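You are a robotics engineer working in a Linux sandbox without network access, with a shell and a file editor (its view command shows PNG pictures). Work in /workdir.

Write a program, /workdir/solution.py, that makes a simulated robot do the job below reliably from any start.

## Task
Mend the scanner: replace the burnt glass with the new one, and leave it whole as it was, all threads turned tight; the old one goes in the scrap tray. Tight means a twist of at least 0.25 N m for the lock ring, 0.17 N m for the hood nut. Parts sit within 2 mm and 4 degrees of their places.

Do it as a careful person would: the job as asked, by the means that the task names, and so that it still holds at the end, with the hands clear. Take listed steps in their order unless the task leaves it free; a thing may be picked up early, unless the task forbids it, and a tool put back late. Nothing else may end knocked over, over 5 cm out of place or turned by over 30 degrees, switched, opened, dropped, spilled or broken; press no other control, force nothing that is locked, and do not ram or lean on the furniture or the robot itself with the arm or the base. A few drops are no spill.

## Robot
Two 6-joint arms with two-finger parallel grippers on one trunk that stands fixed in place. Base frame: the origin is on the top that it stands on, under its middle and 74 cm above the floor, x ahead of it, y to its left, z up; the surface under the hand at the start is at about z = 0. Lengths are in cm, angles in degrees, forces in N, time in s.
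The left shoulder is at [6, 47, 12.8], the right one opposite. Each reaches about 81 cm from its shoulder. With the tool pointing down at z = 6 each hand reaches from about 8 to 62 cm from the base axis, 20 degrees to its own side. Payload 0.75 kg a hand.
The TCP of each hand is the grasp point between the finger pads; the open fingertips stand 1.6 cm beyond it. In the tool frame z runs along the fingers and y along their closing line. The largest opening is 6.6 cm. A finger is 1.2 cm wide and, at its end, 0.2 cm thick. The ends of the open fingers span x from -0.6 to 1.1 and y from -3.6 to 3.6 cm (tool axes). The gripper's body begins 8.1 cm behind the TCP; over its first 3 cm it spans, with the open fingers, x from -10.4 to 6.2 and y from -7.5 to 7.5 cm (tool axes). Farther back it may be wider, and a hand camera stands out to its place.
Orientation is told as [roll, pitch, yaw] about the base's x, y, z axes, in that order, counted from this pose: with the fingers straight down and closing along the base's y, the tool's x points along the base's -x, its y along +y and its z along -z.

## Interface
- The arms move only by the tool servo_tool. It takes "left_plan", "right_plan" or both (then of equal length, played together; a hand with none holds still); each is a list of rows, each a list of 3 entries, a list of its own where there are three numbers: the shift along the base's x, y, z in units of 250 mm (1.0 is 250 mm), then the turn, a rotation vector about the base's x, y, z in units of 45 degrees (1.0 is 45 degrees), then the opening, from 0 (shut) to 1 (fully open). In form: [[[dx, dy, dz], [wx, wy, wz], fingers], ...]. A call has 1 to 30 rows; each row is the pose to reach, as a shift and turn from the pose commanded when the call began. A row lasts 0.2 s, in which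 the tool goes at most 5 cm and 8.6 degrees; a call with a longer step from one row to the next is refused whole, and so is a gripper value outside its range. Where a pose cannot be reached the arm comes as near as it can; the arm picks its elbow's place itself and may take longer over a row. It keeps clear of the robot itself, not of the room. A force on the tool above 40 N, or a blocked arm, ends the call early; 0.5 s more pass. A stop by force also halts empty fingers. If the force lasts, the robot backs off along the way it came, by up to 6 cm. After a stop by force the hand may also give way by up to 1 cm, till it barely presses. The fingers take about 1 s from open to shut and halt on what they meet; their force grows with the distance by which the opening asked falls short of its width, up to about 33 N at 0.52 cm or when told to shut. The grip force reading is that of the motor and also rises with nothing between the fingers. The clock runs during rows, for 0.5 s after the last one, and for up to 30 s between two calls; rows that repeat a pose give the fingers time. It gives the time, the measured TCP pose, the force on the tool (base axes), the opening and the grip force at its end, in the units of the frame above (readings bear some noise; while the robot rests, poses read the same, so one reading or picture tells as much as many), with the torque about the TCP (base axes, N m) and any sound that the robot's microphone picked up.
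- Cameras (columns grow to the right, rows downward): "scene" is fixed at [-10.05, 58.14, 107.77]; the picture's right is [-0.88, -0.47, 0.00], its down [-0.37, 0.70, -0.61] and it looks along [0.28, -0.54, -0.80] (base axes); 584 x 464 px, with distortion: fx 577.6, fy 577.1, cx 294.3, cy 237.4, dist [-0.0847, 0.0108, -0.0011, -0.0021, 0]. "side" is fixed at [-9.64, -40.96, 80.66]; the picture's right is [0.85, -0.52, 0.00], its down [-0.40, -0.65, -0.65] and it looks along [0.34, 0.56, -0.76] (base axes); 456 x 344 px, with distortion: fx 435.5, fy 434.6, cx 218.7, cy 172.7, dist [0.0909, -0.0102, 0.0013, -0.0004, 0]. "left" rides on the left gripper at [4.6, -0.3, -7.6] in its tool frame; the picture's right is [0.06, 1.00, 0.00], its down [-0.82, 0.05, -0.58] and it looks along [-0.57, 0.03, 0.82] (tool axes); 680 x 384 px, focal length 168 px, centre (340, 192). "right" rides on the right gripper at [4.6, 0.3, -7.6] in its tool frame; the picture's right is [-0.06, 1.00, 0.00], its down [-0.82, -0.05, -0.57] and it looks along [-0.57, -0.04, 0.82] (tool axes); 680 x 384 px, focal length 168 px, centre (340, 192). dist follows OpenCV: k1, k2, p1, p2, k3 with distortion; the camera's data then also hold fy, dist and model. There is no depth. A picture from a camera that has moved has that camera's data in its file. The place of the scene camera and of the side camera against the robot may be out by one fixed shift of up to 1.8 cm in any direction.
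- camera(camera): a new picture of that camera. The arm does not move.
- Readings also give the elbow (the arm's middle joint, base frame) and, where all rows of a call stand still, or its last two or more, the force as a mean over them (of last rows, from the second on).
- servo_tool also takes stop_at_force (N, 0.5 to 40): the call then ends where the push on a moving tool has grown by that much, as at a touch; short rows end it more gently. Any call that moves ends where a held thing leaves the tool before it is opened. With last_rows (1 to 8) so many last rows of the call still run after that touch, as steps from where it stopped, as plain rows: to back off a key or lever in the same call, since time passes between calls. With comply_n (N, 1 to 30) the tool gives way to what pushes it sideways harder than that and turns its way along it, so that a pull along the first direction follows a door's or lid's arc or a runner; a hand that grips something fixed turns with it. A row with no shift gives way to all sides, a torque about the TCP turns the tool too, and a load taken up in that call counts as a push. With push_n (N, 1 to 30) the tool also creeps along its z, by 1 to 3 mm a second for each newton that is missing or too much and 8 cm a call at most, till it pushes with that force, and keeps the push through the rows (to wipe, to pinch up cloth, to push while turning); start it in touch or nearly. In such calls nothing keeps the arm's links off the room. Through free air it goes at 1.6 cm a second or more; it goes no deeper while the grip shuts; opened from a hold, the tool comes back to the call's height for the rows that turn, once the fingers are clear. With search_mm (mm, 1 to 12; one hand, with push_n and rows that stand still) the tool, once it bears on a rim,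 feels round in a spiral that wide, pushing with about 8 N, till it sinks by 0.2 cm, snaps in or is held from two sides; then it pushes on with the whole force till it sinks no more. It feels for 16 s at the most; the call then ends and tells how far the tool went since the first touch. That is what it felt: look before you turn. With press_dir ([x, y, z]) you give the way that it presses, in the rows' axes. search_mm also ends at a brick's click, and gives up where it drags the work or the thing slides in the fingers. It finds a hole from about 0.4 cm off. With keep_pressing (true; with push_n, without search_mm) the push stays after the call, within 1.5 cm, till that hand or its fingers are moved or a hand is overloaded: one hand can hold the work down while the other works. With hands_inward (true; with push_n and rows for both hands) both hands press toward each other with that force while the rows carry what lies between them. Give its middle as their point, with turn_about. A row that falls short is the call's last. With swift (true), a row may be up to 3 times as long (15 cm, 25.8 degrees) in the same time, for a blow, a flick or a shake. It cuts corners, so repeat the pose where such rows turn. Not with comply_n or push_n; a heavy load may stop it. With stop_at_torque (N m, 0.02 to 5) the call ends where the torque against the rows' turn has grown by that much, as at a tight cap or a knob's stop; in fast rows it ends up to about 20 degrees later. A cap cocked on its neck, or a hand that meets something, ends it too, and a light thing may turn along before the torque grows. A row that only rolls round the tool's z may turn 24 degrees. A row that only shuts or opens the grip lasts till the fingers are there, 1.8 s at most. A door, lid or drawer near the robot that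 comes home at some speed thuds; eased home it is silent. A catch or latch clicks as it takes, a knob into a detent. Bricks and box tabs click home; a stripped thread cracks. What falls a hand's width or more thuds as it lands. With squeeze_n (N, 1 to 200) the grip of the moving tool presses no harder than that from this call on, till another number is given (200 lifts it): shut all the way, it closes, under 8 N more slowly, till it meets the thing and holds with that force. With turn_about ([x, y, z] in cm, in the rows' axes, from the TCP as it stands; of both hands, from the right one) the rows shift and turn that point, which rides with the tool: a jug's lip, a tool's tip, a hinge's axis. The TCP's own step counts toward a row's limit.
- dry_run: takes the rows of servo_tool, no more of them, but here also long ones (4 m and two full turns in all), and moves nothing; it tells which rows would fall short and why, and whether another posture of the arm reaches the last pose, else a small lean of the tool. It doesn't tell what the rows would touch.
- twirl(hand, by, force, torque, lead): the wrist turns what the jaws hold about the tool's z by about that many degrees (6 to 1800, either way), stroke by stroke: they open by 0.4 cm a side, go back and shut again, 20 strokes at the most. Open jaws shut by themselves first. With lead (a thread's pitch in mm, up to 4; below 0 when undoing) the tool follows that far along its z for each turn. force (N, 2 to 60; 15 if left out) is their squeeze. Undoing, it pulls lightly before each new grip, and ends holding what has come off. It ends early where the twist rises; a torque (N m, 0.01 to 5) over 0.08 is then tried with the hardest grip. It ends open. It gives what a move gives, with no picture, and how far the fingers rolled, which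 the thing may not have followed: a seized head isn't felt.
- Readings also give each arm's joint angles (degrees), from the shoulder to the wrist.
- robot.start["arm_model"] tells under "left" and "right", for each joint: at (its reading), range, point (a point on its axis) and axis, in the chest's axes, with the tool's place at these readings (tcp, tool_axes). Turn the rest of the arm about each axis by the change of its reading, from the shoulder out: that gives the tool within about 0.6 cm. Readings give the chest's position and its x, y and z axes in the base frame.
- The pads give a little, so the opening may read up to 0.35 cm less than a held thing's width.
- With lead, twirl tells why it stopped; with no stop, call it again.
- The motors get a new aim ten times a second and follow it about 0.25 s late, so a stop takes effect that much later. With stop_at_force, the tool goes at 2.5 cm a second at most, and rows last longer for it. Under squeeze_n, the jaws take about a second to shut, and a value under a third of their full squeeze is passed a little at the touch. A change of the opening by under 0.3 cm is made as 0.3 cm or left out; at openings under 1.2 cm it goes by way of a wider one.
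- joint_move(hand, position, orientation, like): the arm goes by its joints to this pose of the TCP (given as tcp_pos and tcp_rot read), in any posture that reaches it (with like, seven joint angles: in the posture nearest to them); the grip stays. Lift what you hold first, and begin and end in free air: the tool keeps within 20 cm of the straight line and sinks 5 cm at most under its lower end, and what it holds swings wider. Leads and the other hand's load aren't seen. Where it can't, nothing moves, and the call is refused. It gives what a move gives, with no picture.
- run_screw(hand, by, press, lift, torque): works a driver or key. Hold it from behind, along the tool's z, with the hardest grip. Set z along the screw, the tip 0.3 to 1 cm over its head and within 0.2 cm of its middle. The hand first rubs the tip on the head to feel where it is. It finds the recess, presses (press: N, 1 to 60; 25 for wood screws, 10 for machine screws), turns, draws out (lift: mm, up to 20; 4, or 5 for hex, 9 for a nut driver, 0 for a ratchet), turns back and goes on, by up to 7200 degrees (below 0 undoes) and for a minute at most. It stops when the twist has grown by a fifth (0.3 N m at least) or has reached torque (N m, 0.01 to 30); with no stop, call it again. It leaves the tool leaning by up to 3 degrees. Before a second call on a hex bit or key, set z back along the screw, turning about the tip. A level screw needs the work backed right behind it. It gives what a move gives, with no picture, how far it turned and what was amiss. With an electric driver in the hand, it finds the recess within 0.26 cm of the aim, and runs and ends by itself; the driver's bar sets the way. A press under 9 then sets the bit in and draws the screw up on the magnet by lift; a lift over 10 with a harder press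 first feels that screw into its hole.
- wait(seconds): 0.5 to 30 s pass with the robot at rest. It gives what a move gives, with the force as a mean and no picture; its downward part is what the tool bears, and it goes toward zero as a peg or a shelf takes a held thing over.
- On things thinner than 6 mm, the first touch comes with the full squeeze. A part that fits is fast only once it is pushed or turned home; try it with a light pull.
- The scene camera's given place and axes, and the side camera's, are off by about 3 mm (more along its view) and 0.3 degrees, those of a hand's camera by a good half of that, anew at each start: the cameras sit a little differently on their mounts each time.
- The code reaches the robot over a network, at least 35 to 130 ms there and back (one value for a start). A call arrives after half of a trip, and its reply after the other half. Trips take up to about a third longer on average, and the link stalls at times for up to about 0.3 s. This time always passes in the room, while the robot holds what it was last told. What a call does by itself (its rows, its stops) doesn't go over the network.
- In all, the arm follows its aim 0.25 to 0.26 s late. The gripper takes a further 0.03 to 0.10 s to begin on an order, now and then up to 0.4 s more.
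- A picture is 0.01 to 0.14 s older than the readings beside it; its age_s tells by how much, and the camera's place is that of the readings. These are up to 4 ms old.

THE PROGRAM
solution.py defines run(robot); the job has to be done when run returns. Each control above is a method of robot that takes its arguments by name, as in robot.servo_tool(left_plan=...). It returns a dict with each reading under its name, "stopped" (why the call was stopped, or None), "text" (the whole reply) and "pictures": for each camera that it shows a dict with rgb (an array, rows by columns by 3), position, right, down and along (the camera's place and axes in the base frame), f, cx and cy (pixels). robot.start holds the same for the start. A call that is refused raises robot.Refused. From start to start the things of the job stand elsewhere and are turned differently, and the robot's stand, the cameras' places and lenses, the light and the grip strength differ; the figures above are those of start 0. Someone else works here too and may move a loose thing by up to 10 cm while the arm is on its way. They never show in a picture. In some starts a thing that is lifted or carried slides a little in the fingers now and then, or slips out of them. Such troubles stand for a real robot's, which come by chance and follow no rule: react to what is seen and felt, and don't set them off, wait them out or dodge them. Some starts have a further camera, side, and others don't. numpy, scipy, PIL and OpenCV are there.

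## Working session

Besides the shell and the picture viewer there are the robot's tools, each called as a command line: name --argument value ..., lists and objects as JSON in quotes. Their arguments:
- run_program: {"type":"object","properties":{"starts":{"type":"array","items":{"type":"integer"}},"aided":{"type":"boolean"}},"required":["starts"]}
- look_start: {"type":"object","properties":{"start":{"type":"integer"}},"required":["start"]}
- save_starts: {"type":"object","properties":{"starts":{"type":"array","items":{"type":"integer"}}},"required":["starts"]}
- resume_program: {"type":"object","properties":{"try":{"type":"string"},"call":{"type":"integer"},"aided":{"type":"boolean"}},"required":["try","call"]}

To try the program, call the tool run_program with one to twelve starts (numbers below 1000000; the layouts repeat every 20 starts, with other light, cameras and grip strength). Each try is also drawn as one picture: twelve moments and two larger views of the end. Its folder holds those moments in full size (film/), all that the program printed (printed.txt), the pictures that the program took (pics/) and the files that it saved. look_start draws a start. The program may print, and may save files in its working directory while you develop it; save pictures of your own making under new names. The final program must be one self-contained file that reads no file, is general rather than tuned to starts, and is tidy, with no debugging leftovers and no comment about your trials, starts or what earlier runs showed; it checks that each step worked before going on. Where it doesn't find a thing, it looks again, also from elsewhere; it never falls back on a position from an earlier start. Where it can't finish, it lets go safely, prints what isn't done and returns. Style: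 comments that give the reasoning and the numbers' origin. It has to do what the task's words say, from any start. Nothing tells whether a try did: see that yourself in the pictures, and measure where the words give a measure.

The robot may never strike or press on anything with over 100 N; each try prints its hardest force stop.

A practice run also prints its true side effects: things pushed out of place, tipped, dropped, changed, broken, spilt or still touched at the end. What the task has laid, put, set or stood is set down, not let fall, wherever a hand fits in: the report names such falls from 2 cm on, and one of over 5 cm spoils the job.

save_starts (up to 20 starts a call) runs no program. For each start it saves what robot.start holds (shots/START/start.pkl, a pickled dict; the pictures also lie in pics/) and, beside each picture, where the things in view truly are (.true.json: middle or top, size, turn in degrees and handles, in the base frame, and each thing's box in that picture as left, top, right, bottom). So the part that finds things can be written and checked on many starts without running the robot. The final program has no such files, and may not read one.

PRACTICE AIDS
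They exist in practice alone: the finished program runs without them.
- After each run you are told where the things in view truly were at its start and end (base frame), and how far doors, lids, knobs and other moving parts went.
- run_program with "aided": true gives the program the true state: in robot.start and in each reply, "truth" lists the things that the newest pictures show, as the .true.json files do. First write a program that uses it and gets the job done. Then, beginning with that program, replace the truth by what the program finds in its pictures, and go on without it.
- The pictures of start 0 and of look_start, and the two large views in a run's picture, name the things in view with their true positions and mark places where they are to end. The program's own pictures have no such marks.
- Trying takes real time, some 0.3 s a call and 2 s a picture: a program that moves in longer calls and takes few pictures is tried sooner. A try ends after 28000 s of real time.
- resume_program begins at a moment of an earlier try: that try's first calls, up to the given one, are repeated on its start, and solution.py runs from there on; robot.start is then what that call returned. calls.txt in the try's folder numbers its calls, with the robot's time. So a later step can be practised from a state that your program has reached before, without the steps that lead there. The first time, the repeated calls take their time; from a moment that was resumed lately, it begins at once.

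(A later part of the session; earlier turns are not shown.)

run_program --starts '[108,77,16,64,128,129,130,131,132,133,134,135]' --aided true

```text
start 108: the program ran to its end; ended at 1222 s after 800 calls; force stops 0; side effects: none; picture: runs/043_start108/film.png
truly, at the start (base frame, cm): new glass middle [21.2, 16.2, 0.8], turned 74.0 degrees; seal ring middle [19.5, 0.0, 8.8], turned -90.0 degrees; air hood middle [19.5, 0.0, 9.4], turned -90.0 degrees; lock ring middle [19.5, 0.0, 8.3], turned -90.0 degrees; hood nut middle [19.5, 7.0, 8.0], turned -90.0 degrees; hood nut middle [19.5, -7.0, 8.0], turned -90.0 degrees; burnt glass middle [19.5, 0.0, 8.0], turned -90.0 degrees; scrap tray top [19.9, -31.1, 0.4], turned -78.0 degrees; leaflet middle [45.0, 1.1, 13.3], turned -81.0 degrees; scrap tray middle [19.9, -31.1, 1.3], turned -78.0 degrees
truly, at the end (base frame, cm): new glass middle [19.4, 0.0, 8.0], turned 120.0 degrees; seal ring middle [19.4, 0.0, 8.8], turned 165.0 degrees; air hood middle [19.5, -0.1, 9.4], turned -90.0 degrees; lock ring middle [19.5, 0.0, 8.3], turned -177.0 degrees; hood nut middle [19.5, 7.0, 8.0], turned -142.0 degrees; hood nut middle [19.5, -7.0, 8.0], turned -27.0 degrees; burnt glass middle [19.9, -31.0, 1.2], turned -92.0 degrees; scrap tray top [19.9, -31.1, 0.4], turned -78.0 degrees; scrap tray middle [19.9, -31.1, 1.3], turned -78.0 degrees
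Setback: the new glass does not sit right
Setback: the new glass does not sit right
Setback: the seal ring does not sit right

start 77: the program ran to its end; ended at 1011 s after 609 calls; force stops 0; side effects: none; picture: runs/043_start77/film.png
truly, at the start (base frame, cm): new glass middle [11.1, 15.4, 0.8], turned -43.0 degrees; seal ring middle [24.5, 10.0, 8.8], turned -90.0 degrees; air hood middle [24.5, 10.0, 9.4], turned -90.0 degrees; lock ring middle [24.5, 10.0, 8.3], turned -90.0 degrees; hood nut middle [24.5, 17.0, 8.0], turned -90.0 degrees; hood nut middle [24.5, 3.0, 8.0], turned -90.0 degrees; burnt glass middle [24.5, 10.0, 8.0], turned -90.0 degrees; scrap tray top [19.9, -22.5, 0.4], turned -70.0 degrees; leaflet middle [52.5, 17.5, 13.3], turned -84.0 degrees; scrap tray middle [19.9, -22.5, 1.3], turned -70.0 degrees
truly, at the end (base frame, cm): new glass middle [24.5, 10.0, 8.0], turned -74.0 degrees; seal ring middle [24.5, 10.1, 8.8], turned 179.0 degrees; air hood middle [24.5, 10.1, 9.4], turned -90.0 degrees; lock ring middle [24.5, 10.0, 8.3], turned -87.0 degrees; hood nut middle [24.5, 17.0, 8.0], turned -98.0 degrees; hood nut middle [24.5, 3.0, 8.0], turned 121.0 degrees; burnt glass middle [19.8, -22.7, 1.2], turned -150.0 degrees; scrap tray top [20.0, -22.5, 0.4], turned -70.0 degrees; scrap tray middle [20.0, -22.5, 1.3], turned -70.0 degrees; leaflet middle [52.5, 17.5, 13.3], turned -84.0 degrees

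start 16: the program ran to its end; ended at 1056 s after 610 calls; force stops 0; side effects: none; picture: runs/043_start16/film.png
truly, at the start (base frame, cm): new glass middle [4.0, 12.8, 0.8], turned -156.0 degrees; air hood middle [19.5, 10.0, 9.4], turned -90.0 degrees; lock ring middle [19.5, 10.0, 8.3], turned -90.0 degrees; hood nut middle [19.5, 17.0, 8.0], turned -90.0 degrees; hood nut middle [19.5, 3.0, 8.0], turned -90.0 degrees; burnt glass middle [19.5, 10.0, 8.0], turned -90.0 degrees; scrap tray top [17.1, -11.9, 0.4], turned -58.0 degrees; leaflet middle [43.7, 20.5, 13.3], turned -73.0 degrees
truly, at the end (base frame, cm): new glass middle [19.5, 10.0, 8.0], turned 85.0 degrees; air hood middle [19.5, 10.1, 9.4], turned -90.0 degrees; lock ring middle [19.5, 10.0, 8.3], turned -117.0 degrees; hood nut middle [19.5, 17.0, 8.0], turned -39.0 degrees; hood nut middle [19.5, 3.0, 8.0], turned 4.0 degrees; burnt glass middle [17.2, -11.6, 1.2], turned -120.0 degrees; scrap tray top [17.1, -11.8, 0.4], turned -58.0 degrees; leaflet middle [43.7, 20.5, 13.3], turned -73.0 degrees

start 64: the program ran to its end; ended at 1117 s after 619 calls; force stops 0; side effects: none; picture: runs/043_start64/film.png
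truly, at the start (base frame, cm): new glass middle [31.6, 24.2, 0.8], turned -156.0 degrees; seal ring middle [24.5, 0.0, 8.8], turned -90.0 degrees; air hood middle [24.5, 0.0, 9.4], turned -90.0 degrees; lock ring middle [24.5, 0.0, 8.3], turned -90.0 degrees; hood nut middle [24.5, 7.0, 8.0], turned -90.0 degrees; hood nut middle [24.5, -7.0, 8.0], turned -90.0 degrees; burnt glass middle [24.5, 0.0, 8.0], turned -90.0 degrees; scrap tray top [44.7, -24.7, 0.4], turned -120.0 degrees; leaflet middle [49.4, 9.5, 13.3], turned -100.0 degrees; scrap tray middle [44.7, -24.7, 1.3], turned -120.0 degrees
truly, at the end (base frame, cm): new glass middle [24.5, 0.1, 8.0], turned -157.0 degrees; seal ring middle [24.5, 0.0, 8.8], turned -60.0 degrees; air hood middle [24.5, 0.1, 9.4], turned -90.0 degrees; lock ring middle [24.5, 0.0, 8.3], turned -27.0 degrees; hood nut middle [24.5, 7.0, 8.0], turned 98.0 degrees; hood nut middle [24.5, -7.0, 8.0], turned -15.0 degrees; burnt glass middle [44.6, -24.7, 1.2], turned -104.0 degrees; scrap tray top [44.7, -24.7, 0.4], turned -120.0 degrees; scrap tray middle [44.7, -24.7, 1.3], turned -120.0 degrees; leaflet middle [49.4, 9.5, 13.3], turned -100.0 degrees
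Setback: the fingers do not hold the burnt glass

start 128: the program ran to its end; ended at 997 s after 711 calls; force stops 0; side effects: none; picture: runs/043_start128/film.png
truly, at the start (base frame, cm): new glass middle [21.2, 16.2, 0.8], turned 74.0 degrees; seal ring middle [19.5, 0.0, 8.8], turned -90.0 degrees; air hood middle [19.5, 0.0, 9.4], turned -90.0 degrees; lock ring middle [19.5, 0.0, 8.3], turned -90.0 degrees; hood nut middle [19.5, 7.0, 8.0], turned -90.0 degrees; hood nut middle [19.5, -7.0, 8.0], turned -90.0 degrees; burnt glass middle [19.5, 0.0, 8.0], turned -90.0 degrees; scrap tray top [19.9, -31.1, 0.4], turned -78.0 degrees; leaflet middle [45.0, 1.1, 13.3], turned -81.0 degrees; scrap tray middle [19.9, -31.1, 1.3], turned -78.0 degrees
truly, at the end (base frame, cm): new glass middle [19.5, 0.0, 8.0], turned 135.0 degrees; seal ring middle [19.5, 0.1, 8.8], turned -78.0 degrees; air hood middle [5.3, -18.3, 3.3], turned -89.0 degrees; lock ring middle [19.5, 0.0, 8.3], turned -49.0 degrees; hood nut middle [14.5, 17.8, 1.4], turned -149.0 degrees; hood nut middle [19.4, -15.7, 1.4], turned 19.0 degrees; burnt glass middle [19.9, -31.3, 1.2], turned -91.0 degrees; scrap tray top [19.9, -31.1, 0.4], turned -78.0 degrees; scrap tray middle [19.9, -31.1, 1.3], turned -78.0 degrees
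Setback: stopped in row 9 (left hand): the held thing left the tool; the commanded pose is now the measured one
Setback: the seal ring does not sit right
Setback: the hood is not where it was
Setback: the fingers do not hold the hood
Setback: the fingers do not hold the hood
Setback: the hood is not where it was
Setback: the hood is not where it was
Setback: the hood is not where it was
Setback: the hood is not where it was
Setback: there is no room for the hood
STOPPED put on the hood

start 129: the program ran to its end; ended at 1074 s after 687 calls; force stops 0; side effects: none; picture: runs/043_start129/film.png
truly, at the start (base frame, cm): new glass middle [13.0, 32.7, 0.8], turned 48.0 degrees; air hood middle [14.5, 5.0, 9.4], turned -90.0 degrees; lock ring middle [14.5, 5.0, 8.3], turned -90.0 degrees; hood nut middle [14.5, 12.0, 8.0], turned -90.0 degrees; hood nut middle [14.5, -2.0, 8.0], turned -90.0 degrees; burnt glass middle [14.5, 5.0, 8.0], turned -90.0 degrees; scrap tray top [25.9, -21.2, 0.4], turned -92.0 degrees; leaflet middle [43.0, 20.2, 13.3], turned -87.0 degrees; scrap tray middle [25.9, -21.2, 1.3], turned -92.0 degrees
truly, at the end (base frame, cm): new glass middle [14.5, 5.0, 8.0], turned 76.0 degrees; air hood middle [14.5, 5.1, 9.4], turned -90.0 degrees; lock ring middle [14.5, 5.0, 8.3], turned -116.0 degrees; hood nut middle [14.5, 12.0, 8.0], turned -7.0 degrees; hood nut middle [14.5, -2.0, 8.0], turned 55.0 degrees; burnt glass middle [25.9, -21.1, 1.2], turned -91.0 degrees; scrap tray top [26.0, -21.1, 0.4], turned -92.0 degrees; leaflet middle [43.0, 20.2, 13.3], turned -87.0 degrees; scrap tray middle [26.0, -21.1, 1.3], turned -92.0 degrees

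start 130: the program ran to its end; ended at 1046 s after 657 calls; force stops 0; side effects: none; picture: runs/043_start130/film.png
truly, at the start (base frame, cm): new glass middle [0.9, 19.3, 0.8], turned -155.0 degrees; air hood middle [14.5, 10.0, 9.4], turned -90.0 degrees; lock ring middle [14.5, 10.0, 8.3], turned -90.0 degrees; hood nut middle [14.5, 17.0, 8.0], turned -90.0 degrees; hood nut middle [14.5, 3.0, 8.0], turned -90.0 degrees; burnt glass middle [14.5, 10.0, 8.0], turned -90.0 degrees; scrap tray top [29.4, -18.3, 0.4], turned -104.0 degrees; leaflet middle [39.5, 13.8, 13.3], turned -94.0 degrees; scrap tray middle [29.4, -18.3, 1.3], turned -104.0 degrees
truly, at the end (base frame, cm): new glass middle [14.5, 10.0, 8.0], turned -170.0 degrees; air hood middle [14.5, 10.0, 9.4], turned -90.0 degrees; lock ring middle [14.5, 10.0, 8.3], turned -119.0 degrees; hood nut middle [14.5, 17.0, 8.0], turned -29.0 degrees; hood nut middle [14.5, 3.0, 8.0], turned 175.0 degrees; burnt glass middle [29.3, -18.2, 1.2], turned -164.0 degrees; scrap tray top [29.4, -18.2, 0.4], turned -104.0 degrees; leaflet middle [39.5, 13.8, 13.3], turned -94.0 degrees; scrap tray middle [29.4, -18.2, 1.3], turned -104.0 degrees

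start 131: the program ran to its end; ended at 1080 s after 776 calls; force stops 5, the hardest at 44 N; side effects: none; picture: runs/043_start131/film.png
truly, at the start (base frame, cm): new glass middle [14.8, 26.6, 0.8], turned -142.0 degrees; air hood middle [14.5, 10.0, 9.4], turned -90.0 degrees; lock ring middle [14.5, 10.0, 8.3], turned -90.0 degrees; hood nut middle [14.5, 17.0, 8.0], turned -90.0 degrees; hood nut middle [14.5, 3.0, 8.0], turned -90.0 degrees; burnt glass middle [14.5, 10.0, 8.0], turned -90.0 degrees; scrap tray top [29.9, -21.3, 0.4], turned -110.0 degrees; leaflet middle [38.7, 15.7, 13.3], turned -101.0 degrees; scrap tray middle [29.9, -21.3, 1.3], turned -110.0 degrees
truly, at the end (base frame, cm): new glass middle [14.6, 10.0, 8.0], turned -113.0 degrees; seal ring middle [14.6, 10.0, 8.8], turned -66.0 degrees; air hood middle [14.6, 10.1, 9.4], turned -90.0 degrees; lock ring middle [14.5, 10.0, 8.3], turned 17.0 degrees; hood nut middle [3.9, 23.0, 1.4], turned -113.0 degrees; hood nut middle [25.2, 23.0, 1.4], turned 95.0 degrees; burnt glass middle [29.9, -21.3, 1.2], turned 140.0 degrees; scrap tray top [29.9, -21.3, 0.4], turned -109.0 degrees; leaflet middle [38.7, 15.7, 13.3], turned -101.0 degrees; scrap tray middle [29.9, -21.3, 1.3], turned -109.0 degrees
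Setback: stopped in row 5 (left hand): the held thing left the tool; the commanded pose is now the measured one
Setback: the hood stands elsewhere than expected
Setback: the hood stands elsewhere than expected
Setback: the hood is not where it was
Setback: the fingers do not hold the hood
Setback: the fingers do not hold the hood
Setback: the fingers do not hold the hood
Setback: the burnt glass is not where it was
Setback: the hood does not sit right
Setback: stopped in row 2 (left hand): the force on the tool passed its limit at 44 N (the readings are from after the stop); the commanded pose is now the measured one
Setback: stopped in row 2 (left hand): the force on the tool passed its limit at 42 N (the readings are from after the stop); the commanded pose is now the measured one
Setback: stopped in row 3 (left hand): the held thing left the tool; the commanded pose is now the measured one
Setback: stopped in row 2 (left hand): the force on the tool passed its limit at 42 N (the readings are from after the stop); the commanded pose is now the measured one
Setback: stopped in row 4 (left hand): the held thing left the tool; the commanded pose is now the measured one
Setback: stopped in row 1 (left hand): the force on the tool passed its limit at 40 N (the readings are from after the stop); the commanded pose is now the measured one
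Setback: the left arm falls short of its aim
Setback: stopped in row 2 (left hand): the force on the tool passed its limit at 40 N (the readings are from after the stop); the commanded pose is now the measured one
Setback: stopped in row 3 (left hand): the held thing left the tool; the commanded pose is now the measured one
Setback: the left arm falls short of its aim
STOPPED put on the hood

start 132: the program ran to its end; ended at 1087 s after 680 calls; force stops 0; side effects: none; picture: runs/043_start132/film.png
truly, at the start (base frame, cm): new glass middle [23.7, 34.9, 0.8], turned -151.0 degrees; air hood middle [14.5, 10.0, 9.4], turned -90.0 degrees; lock ring middle [14.5, 10.0, 8.3], turned -90.0 degrees; hood nut middle [14.5, 17.0, 8.0], turned -90.0 degrees; hood nut middle [14.5, 3.0, 8.0], turned -90.0 degrees; burnt glass middle [14.5, 10.0, 8.0], turned -90.0 degrees; scrap tray top [31.3, -21.8, 0.4], turned -77.0 degrees; leaflet middle [43.6, 24.8, 13.3], turned -91.0 degrees; scrap tray middle [31.3, -21.8, 1.3], turned -77.0 degrees
truly, at the end (base frame, cm): new glass middle [14.5, 10.0, 8.0], turned -167.0 degrees; air hood middle [14.5, 10.1, 9.4], turned -90.0 degrees; lock ring middle [14.5, 10.0, 8.3], turned -162.0 degrees; hood nut middle [14.5, 17.0, 8.0], turned -39.0 degrees; hood nut middle [14.5, 3.0, 8.0], turned 43.0 degrees; burnt glass middle [31.4, -21.5, 1.2], turned -149.0 degrees; scrap tray top [31.3, -21.8, 0.4], turned -77.0 degrees; leaflet middle [43.6, 24.8, 13.3], turned -91.0 degrees; scrap tray middle [31.3, -21.8, 1.3], turned -77.0 degrees

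start 133: the program ran to its end; ended at 1005 s after 564 calls; force stops 0; side effects: none; picture: runs/043_start133/film.png
truly, at the start (base frame, cm): new glass middle [31.8, 33.8, 0.8], turned 56.0 degrees; seal ring middle [24.5, 5.0, 8.8], turned -90.0 degrees; air hood middle [24.5, 5.0, 9.4], turned -90.0 degrees; lock ring middle [24.5, 5.0, 8.3], turned -90.0 degrees; hood nut middle [24.5, 12.0, 8.0], turned -90.0 degrees; hood nut middle [24.5, -2.0, 8.0], turned -90.0 degrees; burnt glass middle [24.5, 5.0, 8.0], turned -90.0 degrees; scrap tray top [43.0, -14.1, 0.4], turned -122.0 degrees; leaflet middle [46.8, 18.8, 13.3], turned -89.0 degrees; scrap tray middle [43.0, -14.1, 1.3], turned -122.0 degrees
truly, at the end (base frame, cm): new glass middle [24.4, 5.0, 8.0], turned 161.0 degrees; seal ring middle [24.4, 5.0, 8.8], turned 105.0 degrees; air hood middle [24.5, 5.1, 9.4], turned -90.0 degrees; lock ring middle [24.5, 5.0, 8.3], turned -122.0 degrees; hood nut middle [24.5, 12.0, 8.0], turned -39.0 degrees; hood nut middle [24.5, -2.0, 8.0], turned -15.0 degrees; burnt glass middle [42.8, -14.1, 1.2], turned -89.0 degrees; scrap tray top [43.0, -14.1, 0.4], turned -122.0 degrees; leaflet middle [46.8, 18.8, 13.3], turned -89.0 degrees; scrap tray middle [43.0, -14.1, 1.3], turned -122.0 degrees

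start 134: the program ran to its end; ended at 1475 s after 846 calls; force stops 0; side effects: none; picture: runs/043_start134/film.png
truly, at the start (base frame, cm): new glass middle [27.0, 27.0, 0.8], turned -175.0 degrees; seal ring middle [34.5, 0.0, 8.8], turned -90.0 degrees; air hood middle [34.5, 0.0, 9.4], turned -90.0 degrees; lock ring middle [34.5, 0.0, 8.3], turned -90.0 degrees; hood nut middle [34.5, 7.0, 8.0], turned -90.0 degrees; hood nut middle [34.5, -7.0, 8.0], turned -90.0 degrees; burnt glass middle [34.5, 0.0, 8.0], turned -90.0 degrees; scrap tray top [47.3, -32.2, 0.4], turned -80.0 degrees; leaflet middle [60.5, 7.3, 13.3], turned -96.0 degrees; scrap tray middle [47.3, -32.2, 1.3], turned -80.0 degrees
truly, at the end (base frame, cm): new glass middle [34.5, 0.0, 8.0], turned -177.0 degrees; seal ring middle [34.5, 0.0, 8.8], turned -46.0 degrees; air hood middle [34.5, 0.1, 9.4], turned -90.0 degrees; lock ring middle [34.5, 0.0, 8.3], turned -8.0 degrees; hood nut middle [34.5, 7.0, 8.0], turned 134.0 degrees; hood nut middle [34.5, -7.0, 8.0], turned -86.0 degrees; burnt glass middle [47.2, -32.3, 1.2], turned -118.0 degrees; scrap tray top [47.4, -32.2, 0.4], turned -80.0 degrees; scrap tray middle [47.4, -32.2, 1.3], turned -80.0 degrees
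Setback: stopped in row 5 (right hand): the held thing left the tool; the commanded pose is now the measured one
Setback: stopped in row 6 (right hand): the held thing left the tool; the commanded pose is now the measured one
Setback: the hood nut is not where it was

start 135: the program ran to its end; ended at 1066 s after 599 calls; force stops 0; side effects: none; picture: runs/043_start135/film.png
truly, at the start (base frame, cm): new glass middle [13.9, 1.8, 0.8], turned -151.0 degrees; seal ring middle [24.5, 0.0, 8.8], turned -90.0 degrees; air hood middle [24.5, 0.0, 9.4], turned -90.0 degrees; lock ring middle [24.5, 0.0, 8.3], turned -90.0 degrees; hood nut middle [24.5, 7.0, 8.0], turned -90.0 degrees; hood nut middle [24.5, -7.0, 8.0], turned -90.0 degrees; burnt glass middle [24.5, 0.0, 8.0], turned -90.0 degrees; scrap tray top [27.9, -19.0, 0.4], turned -93.0 degrees; scrap tray middle [27.9, -19.0, 1.3], turned -93.0 degrees; leaflet middle [55.1, 4.2, 13.3], turned -91.0 degrees
truly, at the end (base frame, cm): new glass middle [24.5, 0.1, 8.0], turned 162.0 degrees; seal ring middle [24.5, 0.1, 8.8], turned -91.0 degrees; air hood middle [24.5, 0.1, 9.4], turned -90.0 degrees; lock ring middle [24.5, 0.0, 8.3], turned 165.0 degrees; hood nut middle [24.5, 7.0, 8.0], turned 145.0 degrees; hood nut middle [24.5, -7.0, 8.0], turned 92.0 degrees; burnt glass middle [27.7, -19.4, 1.2], turned -74.0 degrees; scrap tray top [27.9, -19.0, 0.4], turned -93.0 degrees; scrap tray middle [27.9, -19.0, 1.3], turned -93.0 degrees
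Setback: stopped in row 6 (left hand): the held thing left the tool; the commanded pose is now the measured one
```

```bash
cd /workdir && grep -n "=====\|PRINT" runs/043_start128/log.txt | cut -c1-200; echo; grep -n "=====\|PRINT" runs/043_start131/log.txt | cut -c1-200;  echo; grep -n "=====\|PRINT" runs/043_start108/log.txt | cut -c1-200
```

```text
1:0  ===== 0 find the scanner, the tray and the new glass t=0.0 real=0
8:9  ===== 1 take off the hood nut t=14.5 real=19
54:82  ===== 2 take off the hood nut t=143.4 real=164
102:157  ===== 3 take off the hood t=285.9 real=314
112:175  PRINT Setback: stopped in row 9 (left hand): the held thing left the tool; the commanded pose is now the measured one
129:198  ===== 4 take off the lock ring t=331.0 real=363
158:247  ===== 5 take off the seal ring t=418.2 real=453
173:271  ===== 6 put the burnt glass in the tray t=447.9 real=481
191:301  ===== 7 put on the new glass t=489.2 real=520
211:332  ===== 8 put on the seal ring t=527.0 real=562
231:362  PRINT Setback: the seal ring does not sit right
263:409  ===== 9 put on the lock ring t=604.5 real=651
308:481  ===== 10 put on the hood t=726.2 real=802
314:489  PRINT Setback: the hood is not where it was
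339:524  PRINT Setback: the fingers do not hold the hood
353:541  PRINT Setback: the fingers do not hold the hood
366:555  PRINT Setback: the hood is not where it was
386:583  PRINT Setback: the hood is not where it was
406:611  PRINT Setback: the hood is not where it was
427:643  PRINT Setback: the hood is not where it was
458:690  PRINT Setback: there is no room for the hood
468:709  PRINT STOPPED put on the hood

1:0  ===== 0 find the scanner, the tray and the new glass t=0.0 real=0
8:9  ===== 1 take off the hood nut t=6.3 real=12
54:72  ===== 2 take off the hood nut t=127.6 real=148
96:140  ===== 3 take off the hood t=253.1 real=283
105:156  PRINT Setback: stopped in row 5 (left hand): the held thing left the tool; the commanded pose is now the measured one
127:175  PRINT Setback: the hood stands elsewhere than expected
136:184  PRINT Setback: the hood stands elsewhere than expected
144:188  PRINT Setback: the hood is not where it was
168:217  PRINT Setback: the fingers do not hold the hood
182:231  PRINT Setback: the fingers do not hold the hood
196:245  PRINT Setback: the fingers do not hold the hood
218:277  ===== 4 take off the lock ring t=444.2 real=494
248:332  ===== 5 take off the seal ring t=538.0 real=600
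263:356  ===== 6 put the burnt glass in the tray t=570.4 real=633
288:396  PRINT Setback: the burnt glass is not where it was
340:468  ===== 7 put on the new glass t=699.0 real=759
360:500  ===== 8 put on the seal ring t=736.6 real=794
381:531  ===== 9 put on the lock ring t=771.2 real=831
424:598  ===== 10 put on the hood t=893.5 real=993
446:646  PRINT Setback: the hood does not sit right
467:671  PRINT Setback: stopped in row 2 (left hand): the force on the tool passed its limit at 44 N (the readings are from after the stop); the commanded pose is now the measured one
487:687  PRINT Setback: stopped in row 2 (left hand): the force on the tool passed its limit at 42 N (the readings are from after the stop); the commanded pose is now the measured one
491:690   PRINT Setback: stopped in row 3 (left hand): the held thing left the tool; the commanded pose is now the measured one
520:705  PRINT Setback: stopped in row 2 (left hand): the force on the tool passed its limit at 42 N (the readings are from after the stop); the commanded pose is now the measured one
524:708   PRINT Setback: stopped in row 4 (left hand): the held thing left the tool; the commanded pose is now the measured one
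552:723  PRINT Setback: stopped in row 1 (left hand): the force on the tool passed its limit at 40 N (the readings are from after the stop); the commanded pose is now the measured one
577:738  PRINT Setback: the left arm falls short of its aim
608:756  PRINT Setback: stopped in row 2 (left hand): the force on the tool passed its limit at 40 N (the readings are from after the stop); the commanded pose is now the measured one
612:759   PRINT Setback: stopped in row 3 (left hand): the held thing left the tool; the commanded pose is now the measured one
634:771  PRINT Setback: the left arm falls short of its aim
640:774  PRINT STOPPED put on the hood

1:0  ===== 0 find the scanner, the tray and the new glass t=0.0 real=0
8:9  ===== 1 take off the hood nut t=14.4 real=19
55:97  ===== 2 take off the hood nut t=156.7 real=179
103:173  ===== 3 take off the hood t=297.5 real=330
119:199  ===== 4 take off the lock ring t=337.0 real=371
148:253  ===== 5 take off the seal ring t=428.5 real=469
163:277  ===== 6 put the burnt glass in the tray t=462.4 real=503
184:310  ===== 7 put on the new glass t=504.3 real=541
205:339  PRINT Setback: the new glass does not sit right
242:401  PRINT Setback: the new glass does not sit right
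277:455  ===== 8 put on the seal ring t=648.0 real=692
299:486  PRINT Setback: the seal ring does not sit right
333:531  ===== 9 put on the lock ring t=728.5 real=781
377:602  ===== 10 put on the hood t=848.6 real=915
400:645  ===== 11 put on the hood nut t=898.6 real=970
457:718  ===== 12 put on the hood nut t=1046.8 real=1184
505:792  ===== 13 see that the burnt glass is still in the tray t=1204.8 real=1360
510:798  ===== 14 take the hands away t=1217.9 real=1370
```

View /workdir/runs/043_start128/film.png

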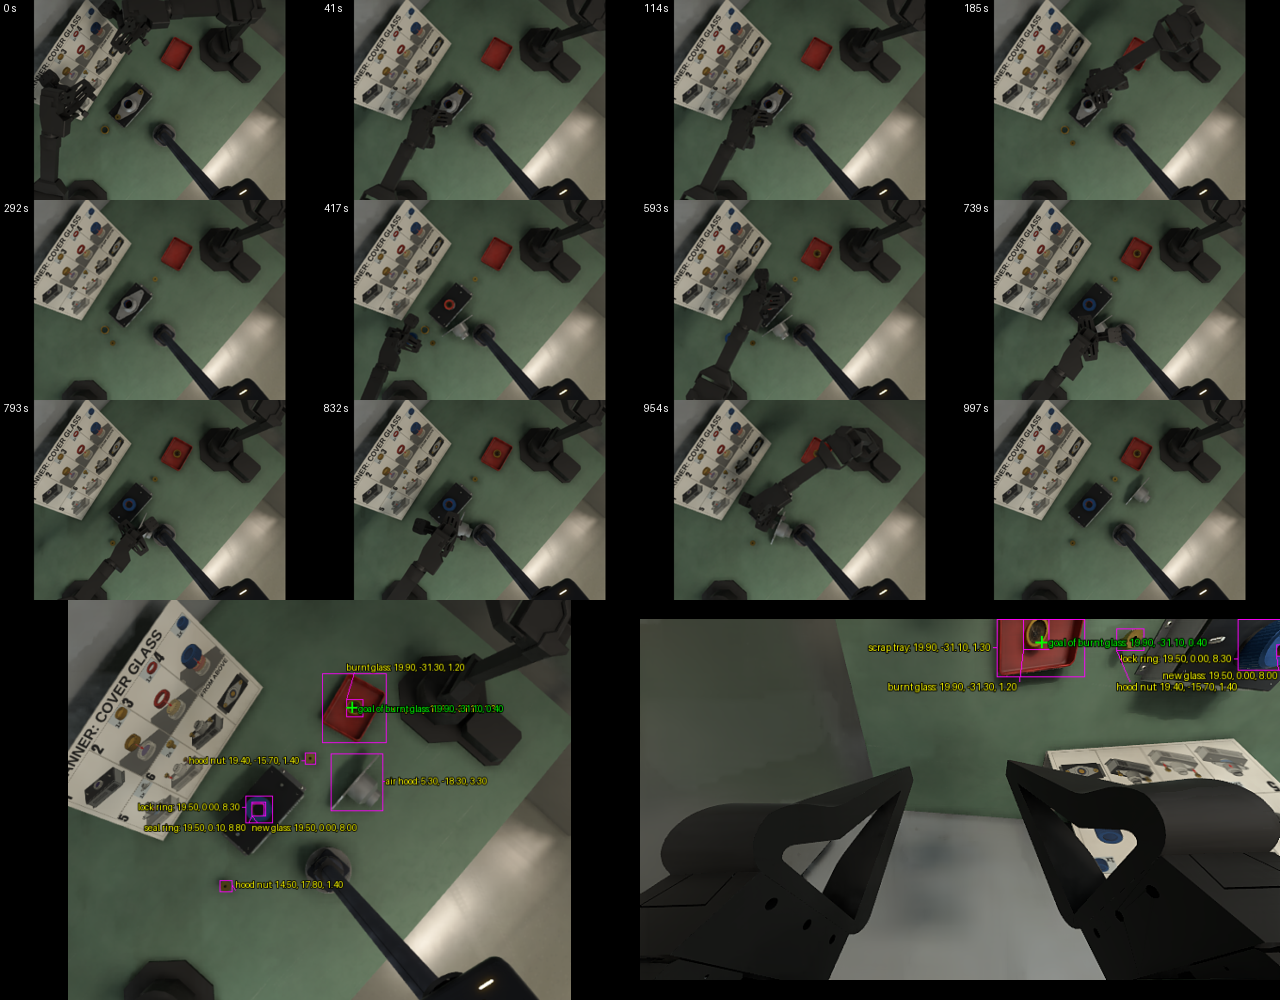

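```bash
cd /workdir && sed -n 102,129p runs/043_start128/log.txt | cut -c1-330; echo ...; sed -n 308,470p runs/043_start128/log.txt | cut -c1-260 | grep -v "TRUTH"
```

```text
157  ===== 3 take off the hood t=285.9 real=314
159  travel r [ 33.83 -42.1   31.16] [-0.3 -0.2  9.6] F [-0.4  1.2 -1.7] T -0.05 w 3.75
160  pick l hood t=291.8 real=319
163   travel l [19.54 -0.41 15.55] [  0.1  -0.2 -43.4] F [ 0.4 -1.5  1.3] T 0.03 w 6.04
164   see 4 l [19.72 -0.36 15.53] [  0.1   0.3 -43.7] F [ 0.4 -1.5  1.3] T 0.03 w 6.04 [19.46 -0.13  1.11] [-1.6  -0.22  0.21  2.53  2.81 -2.43]
164      shift_in [-2  0] 0.82
170   grip 0.0 l [19.61 -0.4  13.03] [ -0.   -0.2 -44.2] F [ 0.9 -3.4 -0.2] T 0.02 w 4.0
172   see 3 tip [0.33 0.05 6.82] hold [ 0.55 -0.37] mid [19.32 -0.07 13.39] rel [-0.13  0.03 13.39] TRUE [19.5  0.1 13.4] tilt 1 yaw -90.0
172  park l t=310.4 real=335
175     !! servo_tool ['stopped in row 9 (left hand): the held thing left the tool; the commanded pose is now the measured one']
175  PRINT Setback: stopped in row 9 (left hand): the held thing left the tool; the commanded pose is now the measured one
177  TRUTH [('new glass', [21.2, 16.2, 0.8], 0), ('seal ring', [19.5, 0.0, 8.8], 0), ('air hood', [8.4, 5.4, 3.3], 90), ('lock ring', [19.5, 0.0, 8.3], 0), ('hood nut', [14.5, 17.8, 1.4], 0), ('hood nut', [19.4, -15.7, 1.4], 0), ('burnt glass', [19.5, 0.0, 8.0], 0), ('scrap tray', [19.9, -31.1, 1.3], 0), ('leaflet', [45.0, 1.1, 
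177   recover l t=314.0 real=344
179    grip 1.5 l [10.8   7.28 20.42] [ -0.4   0.3 -44.4] F [0.  0.2 0.6] T 0.02 w 1.5
179   recover r t=318.8 real=346
182  travel l [ 9.85 13.5  18.15] [  0.6  -0.3 -83.8] F [-0.2 -3.   0.2] T 0.06 w 6.55
183  see 0 l [ 9.85 13.5  18.15] [  0.6  -0.3 -83.8] F [-0.2 -3.   0.2] T 0.06 w 6.55 [19.45 -0.09  1.11] [-1.63 -0.27  0.27  2.61  2.77 -2.45]
183  spot hood 1.63 [9.25 4.25 0.  ] 0 TRUE [8.4 5.4 3.3] tilt 90 yaw -103.0
186   examine l hood t=321.9 real=349
191    travel l [12.65 10.38 11.14] [   0.3   -0.2 -119.6] F [0.  2.3 0.2] T 0.05 w 6.55
192    see 0 l [12.65 10.38 11.14] [   0.3   -0.2 -119.6] F [0.  2.3 0.2] T 0.05 w 6.55 [19.45 -0.09  1.11] [-1.63 -0.27  0.27  2.61  2.77 -2.45]
194    travel l [ 9.3  11.27 11.37] [ -0.1   0.3 -90.1] F [ 0.8 -3.4  0.8] T -0.02 w 6.55
195    see 0 l [ 9.3  11.27 11.37] [ -0.1   0.3 -90.1] F [ 0.8 -3.4  0.8] T -0.02 w 6.55 [19.45 -0.09  1.11] [-1.63 -0.27  0.27  2.61  2.77 -2.45]
197    travel l [ 5.86 10.48 11.02] [  0.2   0.7 -59.8] F [-0.4  3.5  0.4] T -0.01 w 6.55
198    see 0 l [ 5.86 10.48 11.02] [  0.2   0.7 -59.8] F [-0.4  3.5  0.4] T -0.01 w 6.55 [19.45 -0.09  1.11] [-1.63 -0.27  0.27  2.61  2.77 -2.45]
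198       identify 0.4 5.8
198  examined [8.69 6.05 5.35] [ 0.55  0.68 -0.49] 119.3 27.3 TRUE [8.4 5.4 3.3] tilt 90 yaw -103.0
198  ===== 4 take off the lock ring t=331.0 real=363
...
481  ===== 10 put on the hood t=726.2 real=802
483  !! dry_run right hand would fall short: row 12, 13, 14, 15 (row 12: the arm would meet the other arm; short by 5.7 cm and 0.0 degrees; no clear posture reaches the last pose from here; it does with the tool turned by [1.0, 30.0, -2.0] degrees about the ba
485  pick l hood t=726.2 real=803
488   travel l [ 9.95  7.54 17.45] [   1.     1.1 -128.4] F [ 0.1 -2.4  0. ] T 0.01 w 5.97
489   see 0 l [ 9.95  7.54 17.45] [   1.     1.1 -128.4] F [ 0.1 -2.4  0. ] T 0.01 w 5.97 [19.48  0.03  1.1 ] [-2.01 -0.3   0.32  3.02  2.91 -2.98]
489       weak fit 0.4
489  PRINT Setback: the hood is not where it was
491   recover l t=736.9 real=812
491   recover r t=736.9 real=812
496  travel l [ 6.8  10.16 18.28] [ -0.1  -0.1 -88.9] F [-0.4 -2.5  1.3] T -0.06 w 6.57
497  see 0 l [ 6.8  10.16 18.28] [ -0.1  -0.1 -88.9] F [-0.4 -2.5  1.3] T -0.06 w 6.57 [19.48  0.03  1.1 ] [-2.01 -0.3   0.32  3.02  2.91 -2.98]
497  spot hood 1.61 [9.25 4.5  0.  ] 0 TRUE [8.4 5.4 3.3] tilt 90 yaw -103.0
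500   examine l hood t=742.3 real=816
505    travel l [12.69 10.6  11.25] [   0.5   -0.1 -120. ] F [-0.3 -0.8  1.3] T 0.04 w 6.57
506    see 0 l [12.69 10.6  11.25] [   0.5   -0.1 -120. ] F [-0.3 -0.8  1.3] T 0.04 w 6.57 [19.48  0.03  1.1 ] [-2.01 -0.3   0.32  3.02  2.91 -2.98]
508    travel l [ 9.23 11.47 11.46] [ -0.4   0.3 -90. ] F [ 1.  -2.3 -0.8] T -0.04 w 6.57
509    see 0 l [ 9.23 11.47 11.46] [ -0.4   0.3 -90. ] F [ 1.  -2.3 -0.8] T -0.04 w 6.57 [19.48  0.03  1.1 ] [-2.01 -0.3   0.32  3.02  2.91 -2.98]
511    travel l [ 5.75 10.73 11.07] [ -0.1   0.9 -60.1] F [ 0.9  1.9 -0.1] T -0.01 w 6.57
512    see 0 l [ 5.75 10.73 11.07] [ -0.1   0.9 -60.1] F [ 0.9  1.9 -0.1] T -0.01 w 6.57 [19.48  0.03  1.1 ] [-2.01 -0.3   0.32  3.02  2.91 -2.98]
512       identify 0.42 5.0
512  examined [8.6  5.91 5.59] [ 0.19  0.84 -0.51] 120.8 -3.2 TRUE [8.4 5.4 3.3] tilt 90 yaw -103.0
514  pick l hood t=751.5 real=832
516   travel l [ 9.14  7.72 19.2 ] [   0.4    0.3 -103.1] F [-1.7  4.1 -2.4] T 0.02 w 5.97
517   see 0 l [ 9.14  7.72 19.2 ] [   0.4    0.3 -103.1] F [-1.7  4.1 -2.4] T 0.02 w 5.97 [19.48  0.03  1.1 ] [-2.01 -0.3   0.32  3.02  2.91 -2.98]
517       weak fit 0.46
517   behold [8.08 3.16 7.06] 118.9 -2.4 rel [-11.34   3.35   7.06] TRUE [8.4 5.4 3.3] tilt 90 yaw -103.0
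520   see 0 l [ 9.07  7.71 16.73] [  -0.1    0.4 -102.7] F [-0.9 -1.5  0.4] T 0.04 w 5.97 [19.48  0.03  1.1 ] [-2.01 -0.3   0.32  3.02  2.91 -2.98]
520       weak fit 0.5
520   behold [8.04 3.37 6.89] 117.4 -2.2 rel [-11.38   3.56   6.89] TRUE [8.4 5.4 3.3] tilt 90 yaw -103.0
524   grip 0.0 l [9.53 8.04 5.15] [  -0.4   -0.1 -102.5] F [1.8 0.7 0. ] T 0.2 w 0.85
524  PRINT Setback: the fingers do not hold the hood
526   recover l t=771.6 real=848
527    grip 2.35 l [9.57 8.05 5.17] [  -0.4   -0.1 -102.4] F [-0.7  1.5 -0.2] T -0.01 w 2.35
528   recover r t=776.9 real=851
532  pick l hood t=776.9 real=852
534   travel l [ 9.13  8.01 19.23] [  -0.4    0.  -103.5] F [ 0.1  3.3 -1.6] T 0.01 w 5.96
535   see 0 l [ 9.13  8.01 19.23] [  -0.4    0.  -103.5] F [ 0.1  3.3 -1.6] T 0.01 w 5.96 [19.48  0.03  1.1 ] [-2.01 -0.3   0.32  3.02  2.91 -2.98]
535       weak fit 0.43
535   behold [7.16 3.1  6.83] 117.0 -1.5 rel [-12.26   3.31   6.83] TRUE [7.6 4.8 3.2] tilt 90 yaw -81.0
538   see 0 l [ 8.16  7.81 16.57] [   0.1   -0.1 -102.2] F [-1.   0.8  0.8] T 0.02 w 5.96 [19.48  0.03  1.1 ] [-2.01 -0.3   0.32  3.02  2.91 -2.98]
538       weak fit 0.45
538   behold [7.21 3.31 6.87] 117.6 -1.0 rel [-12.2    3.52   6.87] TRUE [7.6 4.8 3.2] tilt 90 yaw -81.0
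541   grip 0.0 l [8.84 8.19 5.08] [   0.6    0.3 -100.5] F [ 3.1  1.6 -0.5] T 0.2 w 1.0
541  PRINT Setback: the fingers do not hold the hood
543   recover l t=791.4 real=868
544    grip 2.5 l [8.92 8.2  5.09] [   0.8    0.3 -100.5] F [0.9 0.4 0.6] T 0.01 w 2.5
545   recover r t=796.6 real=871
549  pick l hood t=796.6 real=872
551   travel l [ 8.23  7.96 19.29] [  -0.     0.3 -100.9] F [ 0.2  3.  -0.7] T -0.04 w 6.0
552   see 0 l [ 8.23  7.96 19.29] [  -0.     0.3 -100.9] F [ 0.2  3.  -0.7] T -0.04 w 6.0 [19.48  0.03  1.1 ] [-2.01 -0.3   0.32  3.02  2.91 -2.98]
552       weak fit 0.43
552   behold [7.11 2.54 6.76] 116.7 -0.3 rel [-12.32   2.74   6.76] TRUE [7.7 4.4 3.3] tilt 90 yaw -72.0
554   settle off [-0.02  0.14  0.01]
555   see 0 l [ 7.91  7.44 16.54] [  -0.1    0.6 -100.1] F [-0.3  0.5 -0.2] T 0.02 w 6.0 [19.48  0.03  1.1 ] [-2.01 -0.3   0.32  3.02  2.91 -2.98]
555       weak fit 0.38
555  PRINT Setback: the hood is not where it was
557   recover l t=803.3 real=881
557   recover r t=803.3 real=881
562  travel l [ 7.02  9.16 18.13] [ -0.   -0.4 -88.6] F [ 0.1 -3.1  1.3] T -0.03 w 6.6
563  see 0 l [ 7.02  9.16 18.13] [ -0.   -0.4 -88.6] F [ 0.1 -3.1  1.3] T -0.03 w 6.6 [19.48  0.03  1.1 ] [-2.01 -0.3   0.32  3.02  2.91 -2.98]
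563  spot hood 1.45 [7.75 4.   0.  ] 0 TRUE [7.7 4.4 3.3] tilt 90 yaw -72.0
566   examine l hood t=807.2 real=884
571    travel l [13.97  7.56 11.24] [   0.8    0.3 -149.9] F [ 0.1 -0.8  1.4] T 0.01 w 6.6
572    see 0 l [13.97  7.56 11.24] [   0.8    0.3 -149.9] F [ 0.1 -0.8  1.4] T 0.01 w 6.6 [19.48  0.03  1.1 ] [-2.01 -0.3   0.32  3.02  2.91 -2.98]
574    travel l [11.12 10.06 11.51] [   0.    -0.  -120.1] F [ 1.2 -3.8 -0.4] T -0.04 w 6.6
575    see 0 l [11.12 10.06 11.51] [   0.    -0.  -120.1] F [ 1.2 -3.8 -0.4] T -0.04 w 6.6 [19.48  0.03  1.1 ] [-2.01 -0.3   0.32  3.02  2.91 -2.98]
577    travel l [ 7.73 10.28  8.18] [ -0.3   0.9 -89.9] F [0.4 3.3 0.2] T 0.0 w 6.6
578    see 0 l [ 7.73 10.28  8.18] [ -0.3   0.9 -89.9] F [0.4 3.3 0.2] T 0.0 w 6.6 [19.48  0.03  1.1 ] [-2.01 -0.3   0.32  3.02  2.91 -2.98]
578       identify 0.4 5.1
578  examined [7.4  5.27 6.26] [0.9  0.43 0.06] 86.8 28.6 TRUE [7.7 4.4 3.3] tilt 90 yaw -72.0
580  pick l hood t=818.1 real=901
582   travel l [10.07  6.48 17.2 ] [ 0.2  1.3 25.3] F [ 0.1  3.1 -1.7] T -0.05 w 6.0
583   see 0 l [10.07  6.48 17.2 ] [ 0.2  1.3 25.3] F [ 0.1  3.1 -1.7] T -0.05 w 6.0 [19.48  0.03  1.1 ] [-2.01 -0.3   0.32  3.02  2.91 -2.98]
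583       weak fit 0.3
583  PRINT Setback: the hood is not where it was
585   recover l t=830.2 real=909
585   recover r t=830.2 real=909
590  travel l [ 4.8  10.07 18.37] [  1.1   0.1 -91.9] F [-0.3 -2.8  1.3] T -0.02 w 6.6
591  see 0 l [ 4.8  10.07 18.37] [  1.1   0.1 -91.9] F [-0.3 -2.8  1.3] T -0.02 w 6.6 [19.48  0.03  1.1 ] [-2.01 -0.3   0.32  3.02  2.91 -2.98]
591  spot hood 1.52 [8.25 4.   0.  ] 0 TRUE [7.7 4.4 3.3] tilt 90 yaw -72.0
594   examine l hood t=839.2 real=915
599    travel l [14.3   7.56 11.23] [   0.7    0.5 -149.9] F [-0.8  1.9 -0.3] T 0.05 w 6.6
600    see 0 l [14.3   7.56 11.23] [   0.7    0.5 -149.9] F [-0.8  1.9 -0.3] T 0.05 w 6.6 [19.48  0.03  1.1 ] [-2.01 -0.3   0.32  3.02  2.91 -2.98]
602    travel l [11.7  10.13 11.53] [  -0.     0.1 -120. ] F [-0.2 -1.7 -0.2] T -0.03 w 6.6
603    see 0 l [11.7  10.13 11.53] [  -0.     0.1 -120. ] F [-0.2 -1.7 -0.2] T -0.03 w 6.6 [19.48  0.03  1.1 ] [-2.01 -0.3   0.32  3.02  2.91 -2.98]
605    travel l [ 8.16 10.01  8.36] [ -0.5   0.4 -89.9] F [ 0.6 -0.3  1.3] T -0.03 w 6.6
606    see 0 l [ 8.16 10.01  8.36] [ -0.5   0.4 -89.9] F [ 0.6 -0.3  1.3] T -0.03 w 6.6 [19.48  0.03  1.1 ] [-2.01 -0.3   0.32  3.02  2.91 -2.98]
606       identify 0.37 4.9
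606  examined [7.54 5.44 6.42] [0.89 0.45 0.04] 87.6 29.0 TRUE [7.7 4.4 3.3] tilt 90 yaw -72.0
608  pick l hood t=850.0 real=932
610   travel l [10.61  6.93 17.4 ] [   0.7  -50.9 -152.7] F [-2.3  2.9 -0.1] T 0.04 w 6.0
611   see 0 l [10.61  6.93 17.4 ] [   0.7  -50.9 -152.7] F [-2.3  2.9 -0.1] T 0.04 w 6.0 [19.48  0.03  1.1 ] [-2.01 -0.3   0.32  3.02  2.91 -2.98]
611       weak fit 0.31
611  PRINT Setback: the hood is not where it was
613   recover l t=861.8 real=941
613   recover r t=861.8 real=941
618  travel l [ 4.74 10.6  17.74] [ -0.6   2.2 -92.2] F [ 0.8  3.  -2.4] T -0.01 w 6.6
619  see 0 l [ 4.74 10.6  17.74] [ -0.6   2.2 -92.2] F [ 0.8  3.  -2.4] T -0.01 w 6.6 [19.48  0.03  1.1 ] [-2.01 -0.3   0.32  3.02  2.91 -2.98]
619  spot hood 1.51 [8.5  4.25 0.  ] 0 TRUE [7.7 4.4 3.3] tilt 90 yaw -72.0
622   examine l hood t=870.4 real=948
627    travel l [12.08 10.25 11.46] [   0.7   -0.5 -119.8] F [ 0.5 -0.8  1.3] T 0.05 w 6.6
628    see 0 l [12.08 10.25 11.46] [   0.7   -0.5 -119.8] F [ 0.5 -0.8  1.3] T 0.05 w 6.6 [19.48  0.03  1.1 ] [-2.01 -0.3   0.32  3.02  2.91 -2.98]
630    travel l [ 8.31 10.18  8.55] [ -0.    0.2 -89.7] F [ 0.4 -1.3  1. ] T 0.0 w 6.6
631    see 0 l [ 8.31 10.18  8.55] [ -0.    0.2 -89.7] F [ 0.4 -1.3  1. ] T 0.0 w 6.6 [19.48  0.03  1.1 ] [-2.01 -0.3   0.32  3.02  2.91 -2.98]
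633    travel l [ 5.   10.43 11.18] [ -0.4   0.8 -60.4] F [ 0.5  0.2 -1.5] T -0.07 w 6.6
634    see 0 l [ 5.   10.43 11.18] [ -0.4   0.8 -60.4] F [ 0.5  0.2 -1.5] T -0.07 w 6.6 [19.48  0.03  1.1 ] [-2.01 -0.3   0.32  3.02  2.91 -2.98]
634       identify 0.42 5.1
634  examined [7.58 4.83 8.76] [ 0.46 -0.76  0.46] 62.9 30.4 TRUE [7.7 4.4 3.3] tilt 90 yaw -72.0
638  travel l [33.67 42.21 31.02] [  0.4   0.2 -10.3] F [-3.3 -0.7 -2.4] T 0.05 w 6.6
639  pick r hood t=893.3 real=970
642   travel r [ 9.95  2.   19.76] [  0.4  38.2 -59.7] F [1.3 2.9 0.2] T 0.02 w 5.98
643   see 0 r [ 9.95  2.   19.76] [  0.4  38.2 -59.7] F [1.3 2.9 0.2] T 0.02 w 5.98 [19.48  0.03  1.1 ] [ 0.49 -1.15  0.95  2.59 -3.17 -2.59]
643       weak fit 0.25
643  PRINT Setback: the hood is not where it was
645   recover l t=902.1 real=981
645   recover r t=902.1 real=981
646  !! dry_run left hand would fall short: row 11, 12, 13, 14 (row 11: the arm would meet the other arm; short by 3.1 cm and 0.0 degrees; no clear posture reaches the last pose from here; it does with the tool turned by [-22.0, 21.0, -2.0] degrees about the b
651  travel r [ 33.43 -41.7   31.35] [ 0.3  0.1 10.7] F [2.1 1.1 2.6] T -0.06 w 5.98
653  travel l [ 6.04 13.18 18.11] [ -0.3  -0.6 -89.1] F [ 0.1 -0.7  1.4] T -0.02 w 6.6
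654  see 0 l [ 6.04 13.18 18.11] [ -0.3  -0.6 -89.1] F [ 0.1 -0.7  1.4] T -0.02 w 6.6 [19.48  0.03  1.1 ] [-2.01 -0.3   0.32  3.02  2.91 -2.98]
654  spot hood 1.46 [8.  3.5 0. ] 0 TRUE [7.7 4.4 3.3] tilt 90 yaw -72.0
657   examine l hood t=919.1 real=1000
662    travel l [11.48  9.83 11.16] [   0.2    0.6 -120.1] F [ 0.3  3.1 -0.8] T 0.03 w 6.6
663    see 0 l [11.48  9.83 11.16] [   0.2    0.6 -120.1] F [ 0.3  3.1 -0.8] T 0.03 w 6.6 [19.48  0.03  1.1 ] [-2.01 -0.3   0.32  3.02  2.91 -2.98]
665    travel l [8.   9.34 8.57] [ -0.5  -0.2 -90.1] F [ 0.7 -0.6  0.2] T -0.01 w 6.6
666    see 0 l [8.   9.34 8.57] [ -0.5  -0.2 -90.1] F [ 0.7 -0.6  0.2] T -0.01 w 6.6 [19.48  0.03  1.1 ] [-2.01 -0.3   0.32  3.02  2.91 -2.98]
669    travel l [ 7.9   3.43 10.32] [-0.2  1.4 30.2] F [ 0.4 -1.3  1.5] T -0.06 w 6.6
670    see 0 l [ 7.9   3.43 10.32] [-0.2  1.4 30.2] F [ 0.4 -1.3  1.5] T -0.06 w 6.6 [19.48  0.03  1.1 ] [-2.01 -0.3   0.32  3.02  2.91 -2.98]
670       identify 0.68 5.0
670  examined [7.58 4.06 3.66] [-0.94 -0.33  0.01] 89.6 19.2 TRUE [7.7 4.4 3.3] tilt 90 yaw -72.0
671  !! dry_run left hand would fall short: row 25 (row 25: the arm would meet the robot's body; short by 1.4 cm and 0.0 degrees; no clear posture reaches the last pose from here; it does with the tool turned by [-14.0, -5.0, 3.0] degrees about the base axes)
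672  !! dry_run left hand would fall short: row 24 (row 24: the arm would meet the robot's body; short by 1.8 cm and 0.0 degrees; no clear posture reaches the last pose from here; it does with the tool turned by [-13.0, -4.0, 7.0] degrees about the base axes)
673  !! dry_run right hand would fall short: row 12, 13, 14, 15, 16 (row 12: the arm would meet the other arm; short by 3.2 cm and 0.0 degrees; no clear posture reaches the last pose from here; it does with the tool turned by [13.0, 26.0, -7.0] degrees about t
675  travel l [33.86 42.4  31.01] [ 1.1  0.9 -9.7] F [-2.4  0.5 -2.7] T 0.01 w 6.6
676  pick r hood t=947.0 real=1046
679   travel r [ 6.36  3.4  11.89] [-0.3 15.6 18.2] F [ 0.  -5.8 -0.9] T 0.0 w 5.98
680   see 0 r [ 6.36  3.4  11.89] [-0.3 15.6 18.2] F [ 0.  -5.8 -0.9] T 0.0 w 5.98 [19.48  0.03  1.1 ] [ 0.49 -1.15  0.95  2.59 -3.17 -2.59]
680   behold [10.7   5.34  3.39] 90.3 20.2 rel [-8.68  5.48  3.39] TRUE [7.7 4.4 3.3] tilt 90 yaw -72.0
682   see 0 r [5.85 3.6  9.42] [ 0.1 14.9 20.7] F [0.3 0.4 0.8] T -0.03 w 5.98 [19.48  0.03  1.1 ] [ 0.49 -1.15  0.95  2.59 -3.17 -2.59]
682   behold [10.78  5.34  3.19] 90.3 20.2 rel [-8.6   5.48  3.19] TRUE [7.7 4.4 3.3] tilt 90 yaw -72.0
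685   grip 0.0 r [5.83 3.44 3.99] [ 0.1 14.7 20.5] F [-0.4 -2.9  0.6] T 0.03 w 4.05
687   see 0 tip [-5.36 -0.1  -0.77] hold [55.2  0.9] mid [7.78 4.1  4.95] rel [-11.62   4.29   4.95] TRUE [8.  4.4 4.9] tilt 89 yaw -69.0
687  park r t=965.8 real=1077
690  PRINT Setback: there is no room for the hood
692   recover l t=965.8 real=1085
692   recover r t=965.8 real=1085
693    park r t=970.4 real=1087
697     travel r [  3.69 -19.26   6.91] [ 0.3 15.5 -0.2] F [-0.4 -0.2  0.5] T -0.02 w 4.04
698     see 0 tip [-5.51 -0.14 -0.64] hold [55.23  1.25] mid [  5.97 -19.34   6.06] rel [-13.88 -19.1    6.06] TRUE [  5.6 -18.9   6.2] tilt 87 yaw -89.0
698     set_down r [  9. -19.   0.] -0.0 t=977.0 real=1099
707      lower True [  8.95 -18.91   3.11] rel [-10.89 -18.74   3.11] [ 0.4 -3.9 14.6]
708      grip 6.0 r [  3.46 -18.67   3.92] [ 0.2 15.   0.1] F [0.2 1.5 0.3] T -0.04 w 6.03
709  PRINT STOPPED put on the hood
711  travel r [ 33.74 -41.87  31.17] [-0.   0.1  9.8] F [-1.4  0.6 -1.7] T -0.03 w 6.03
```

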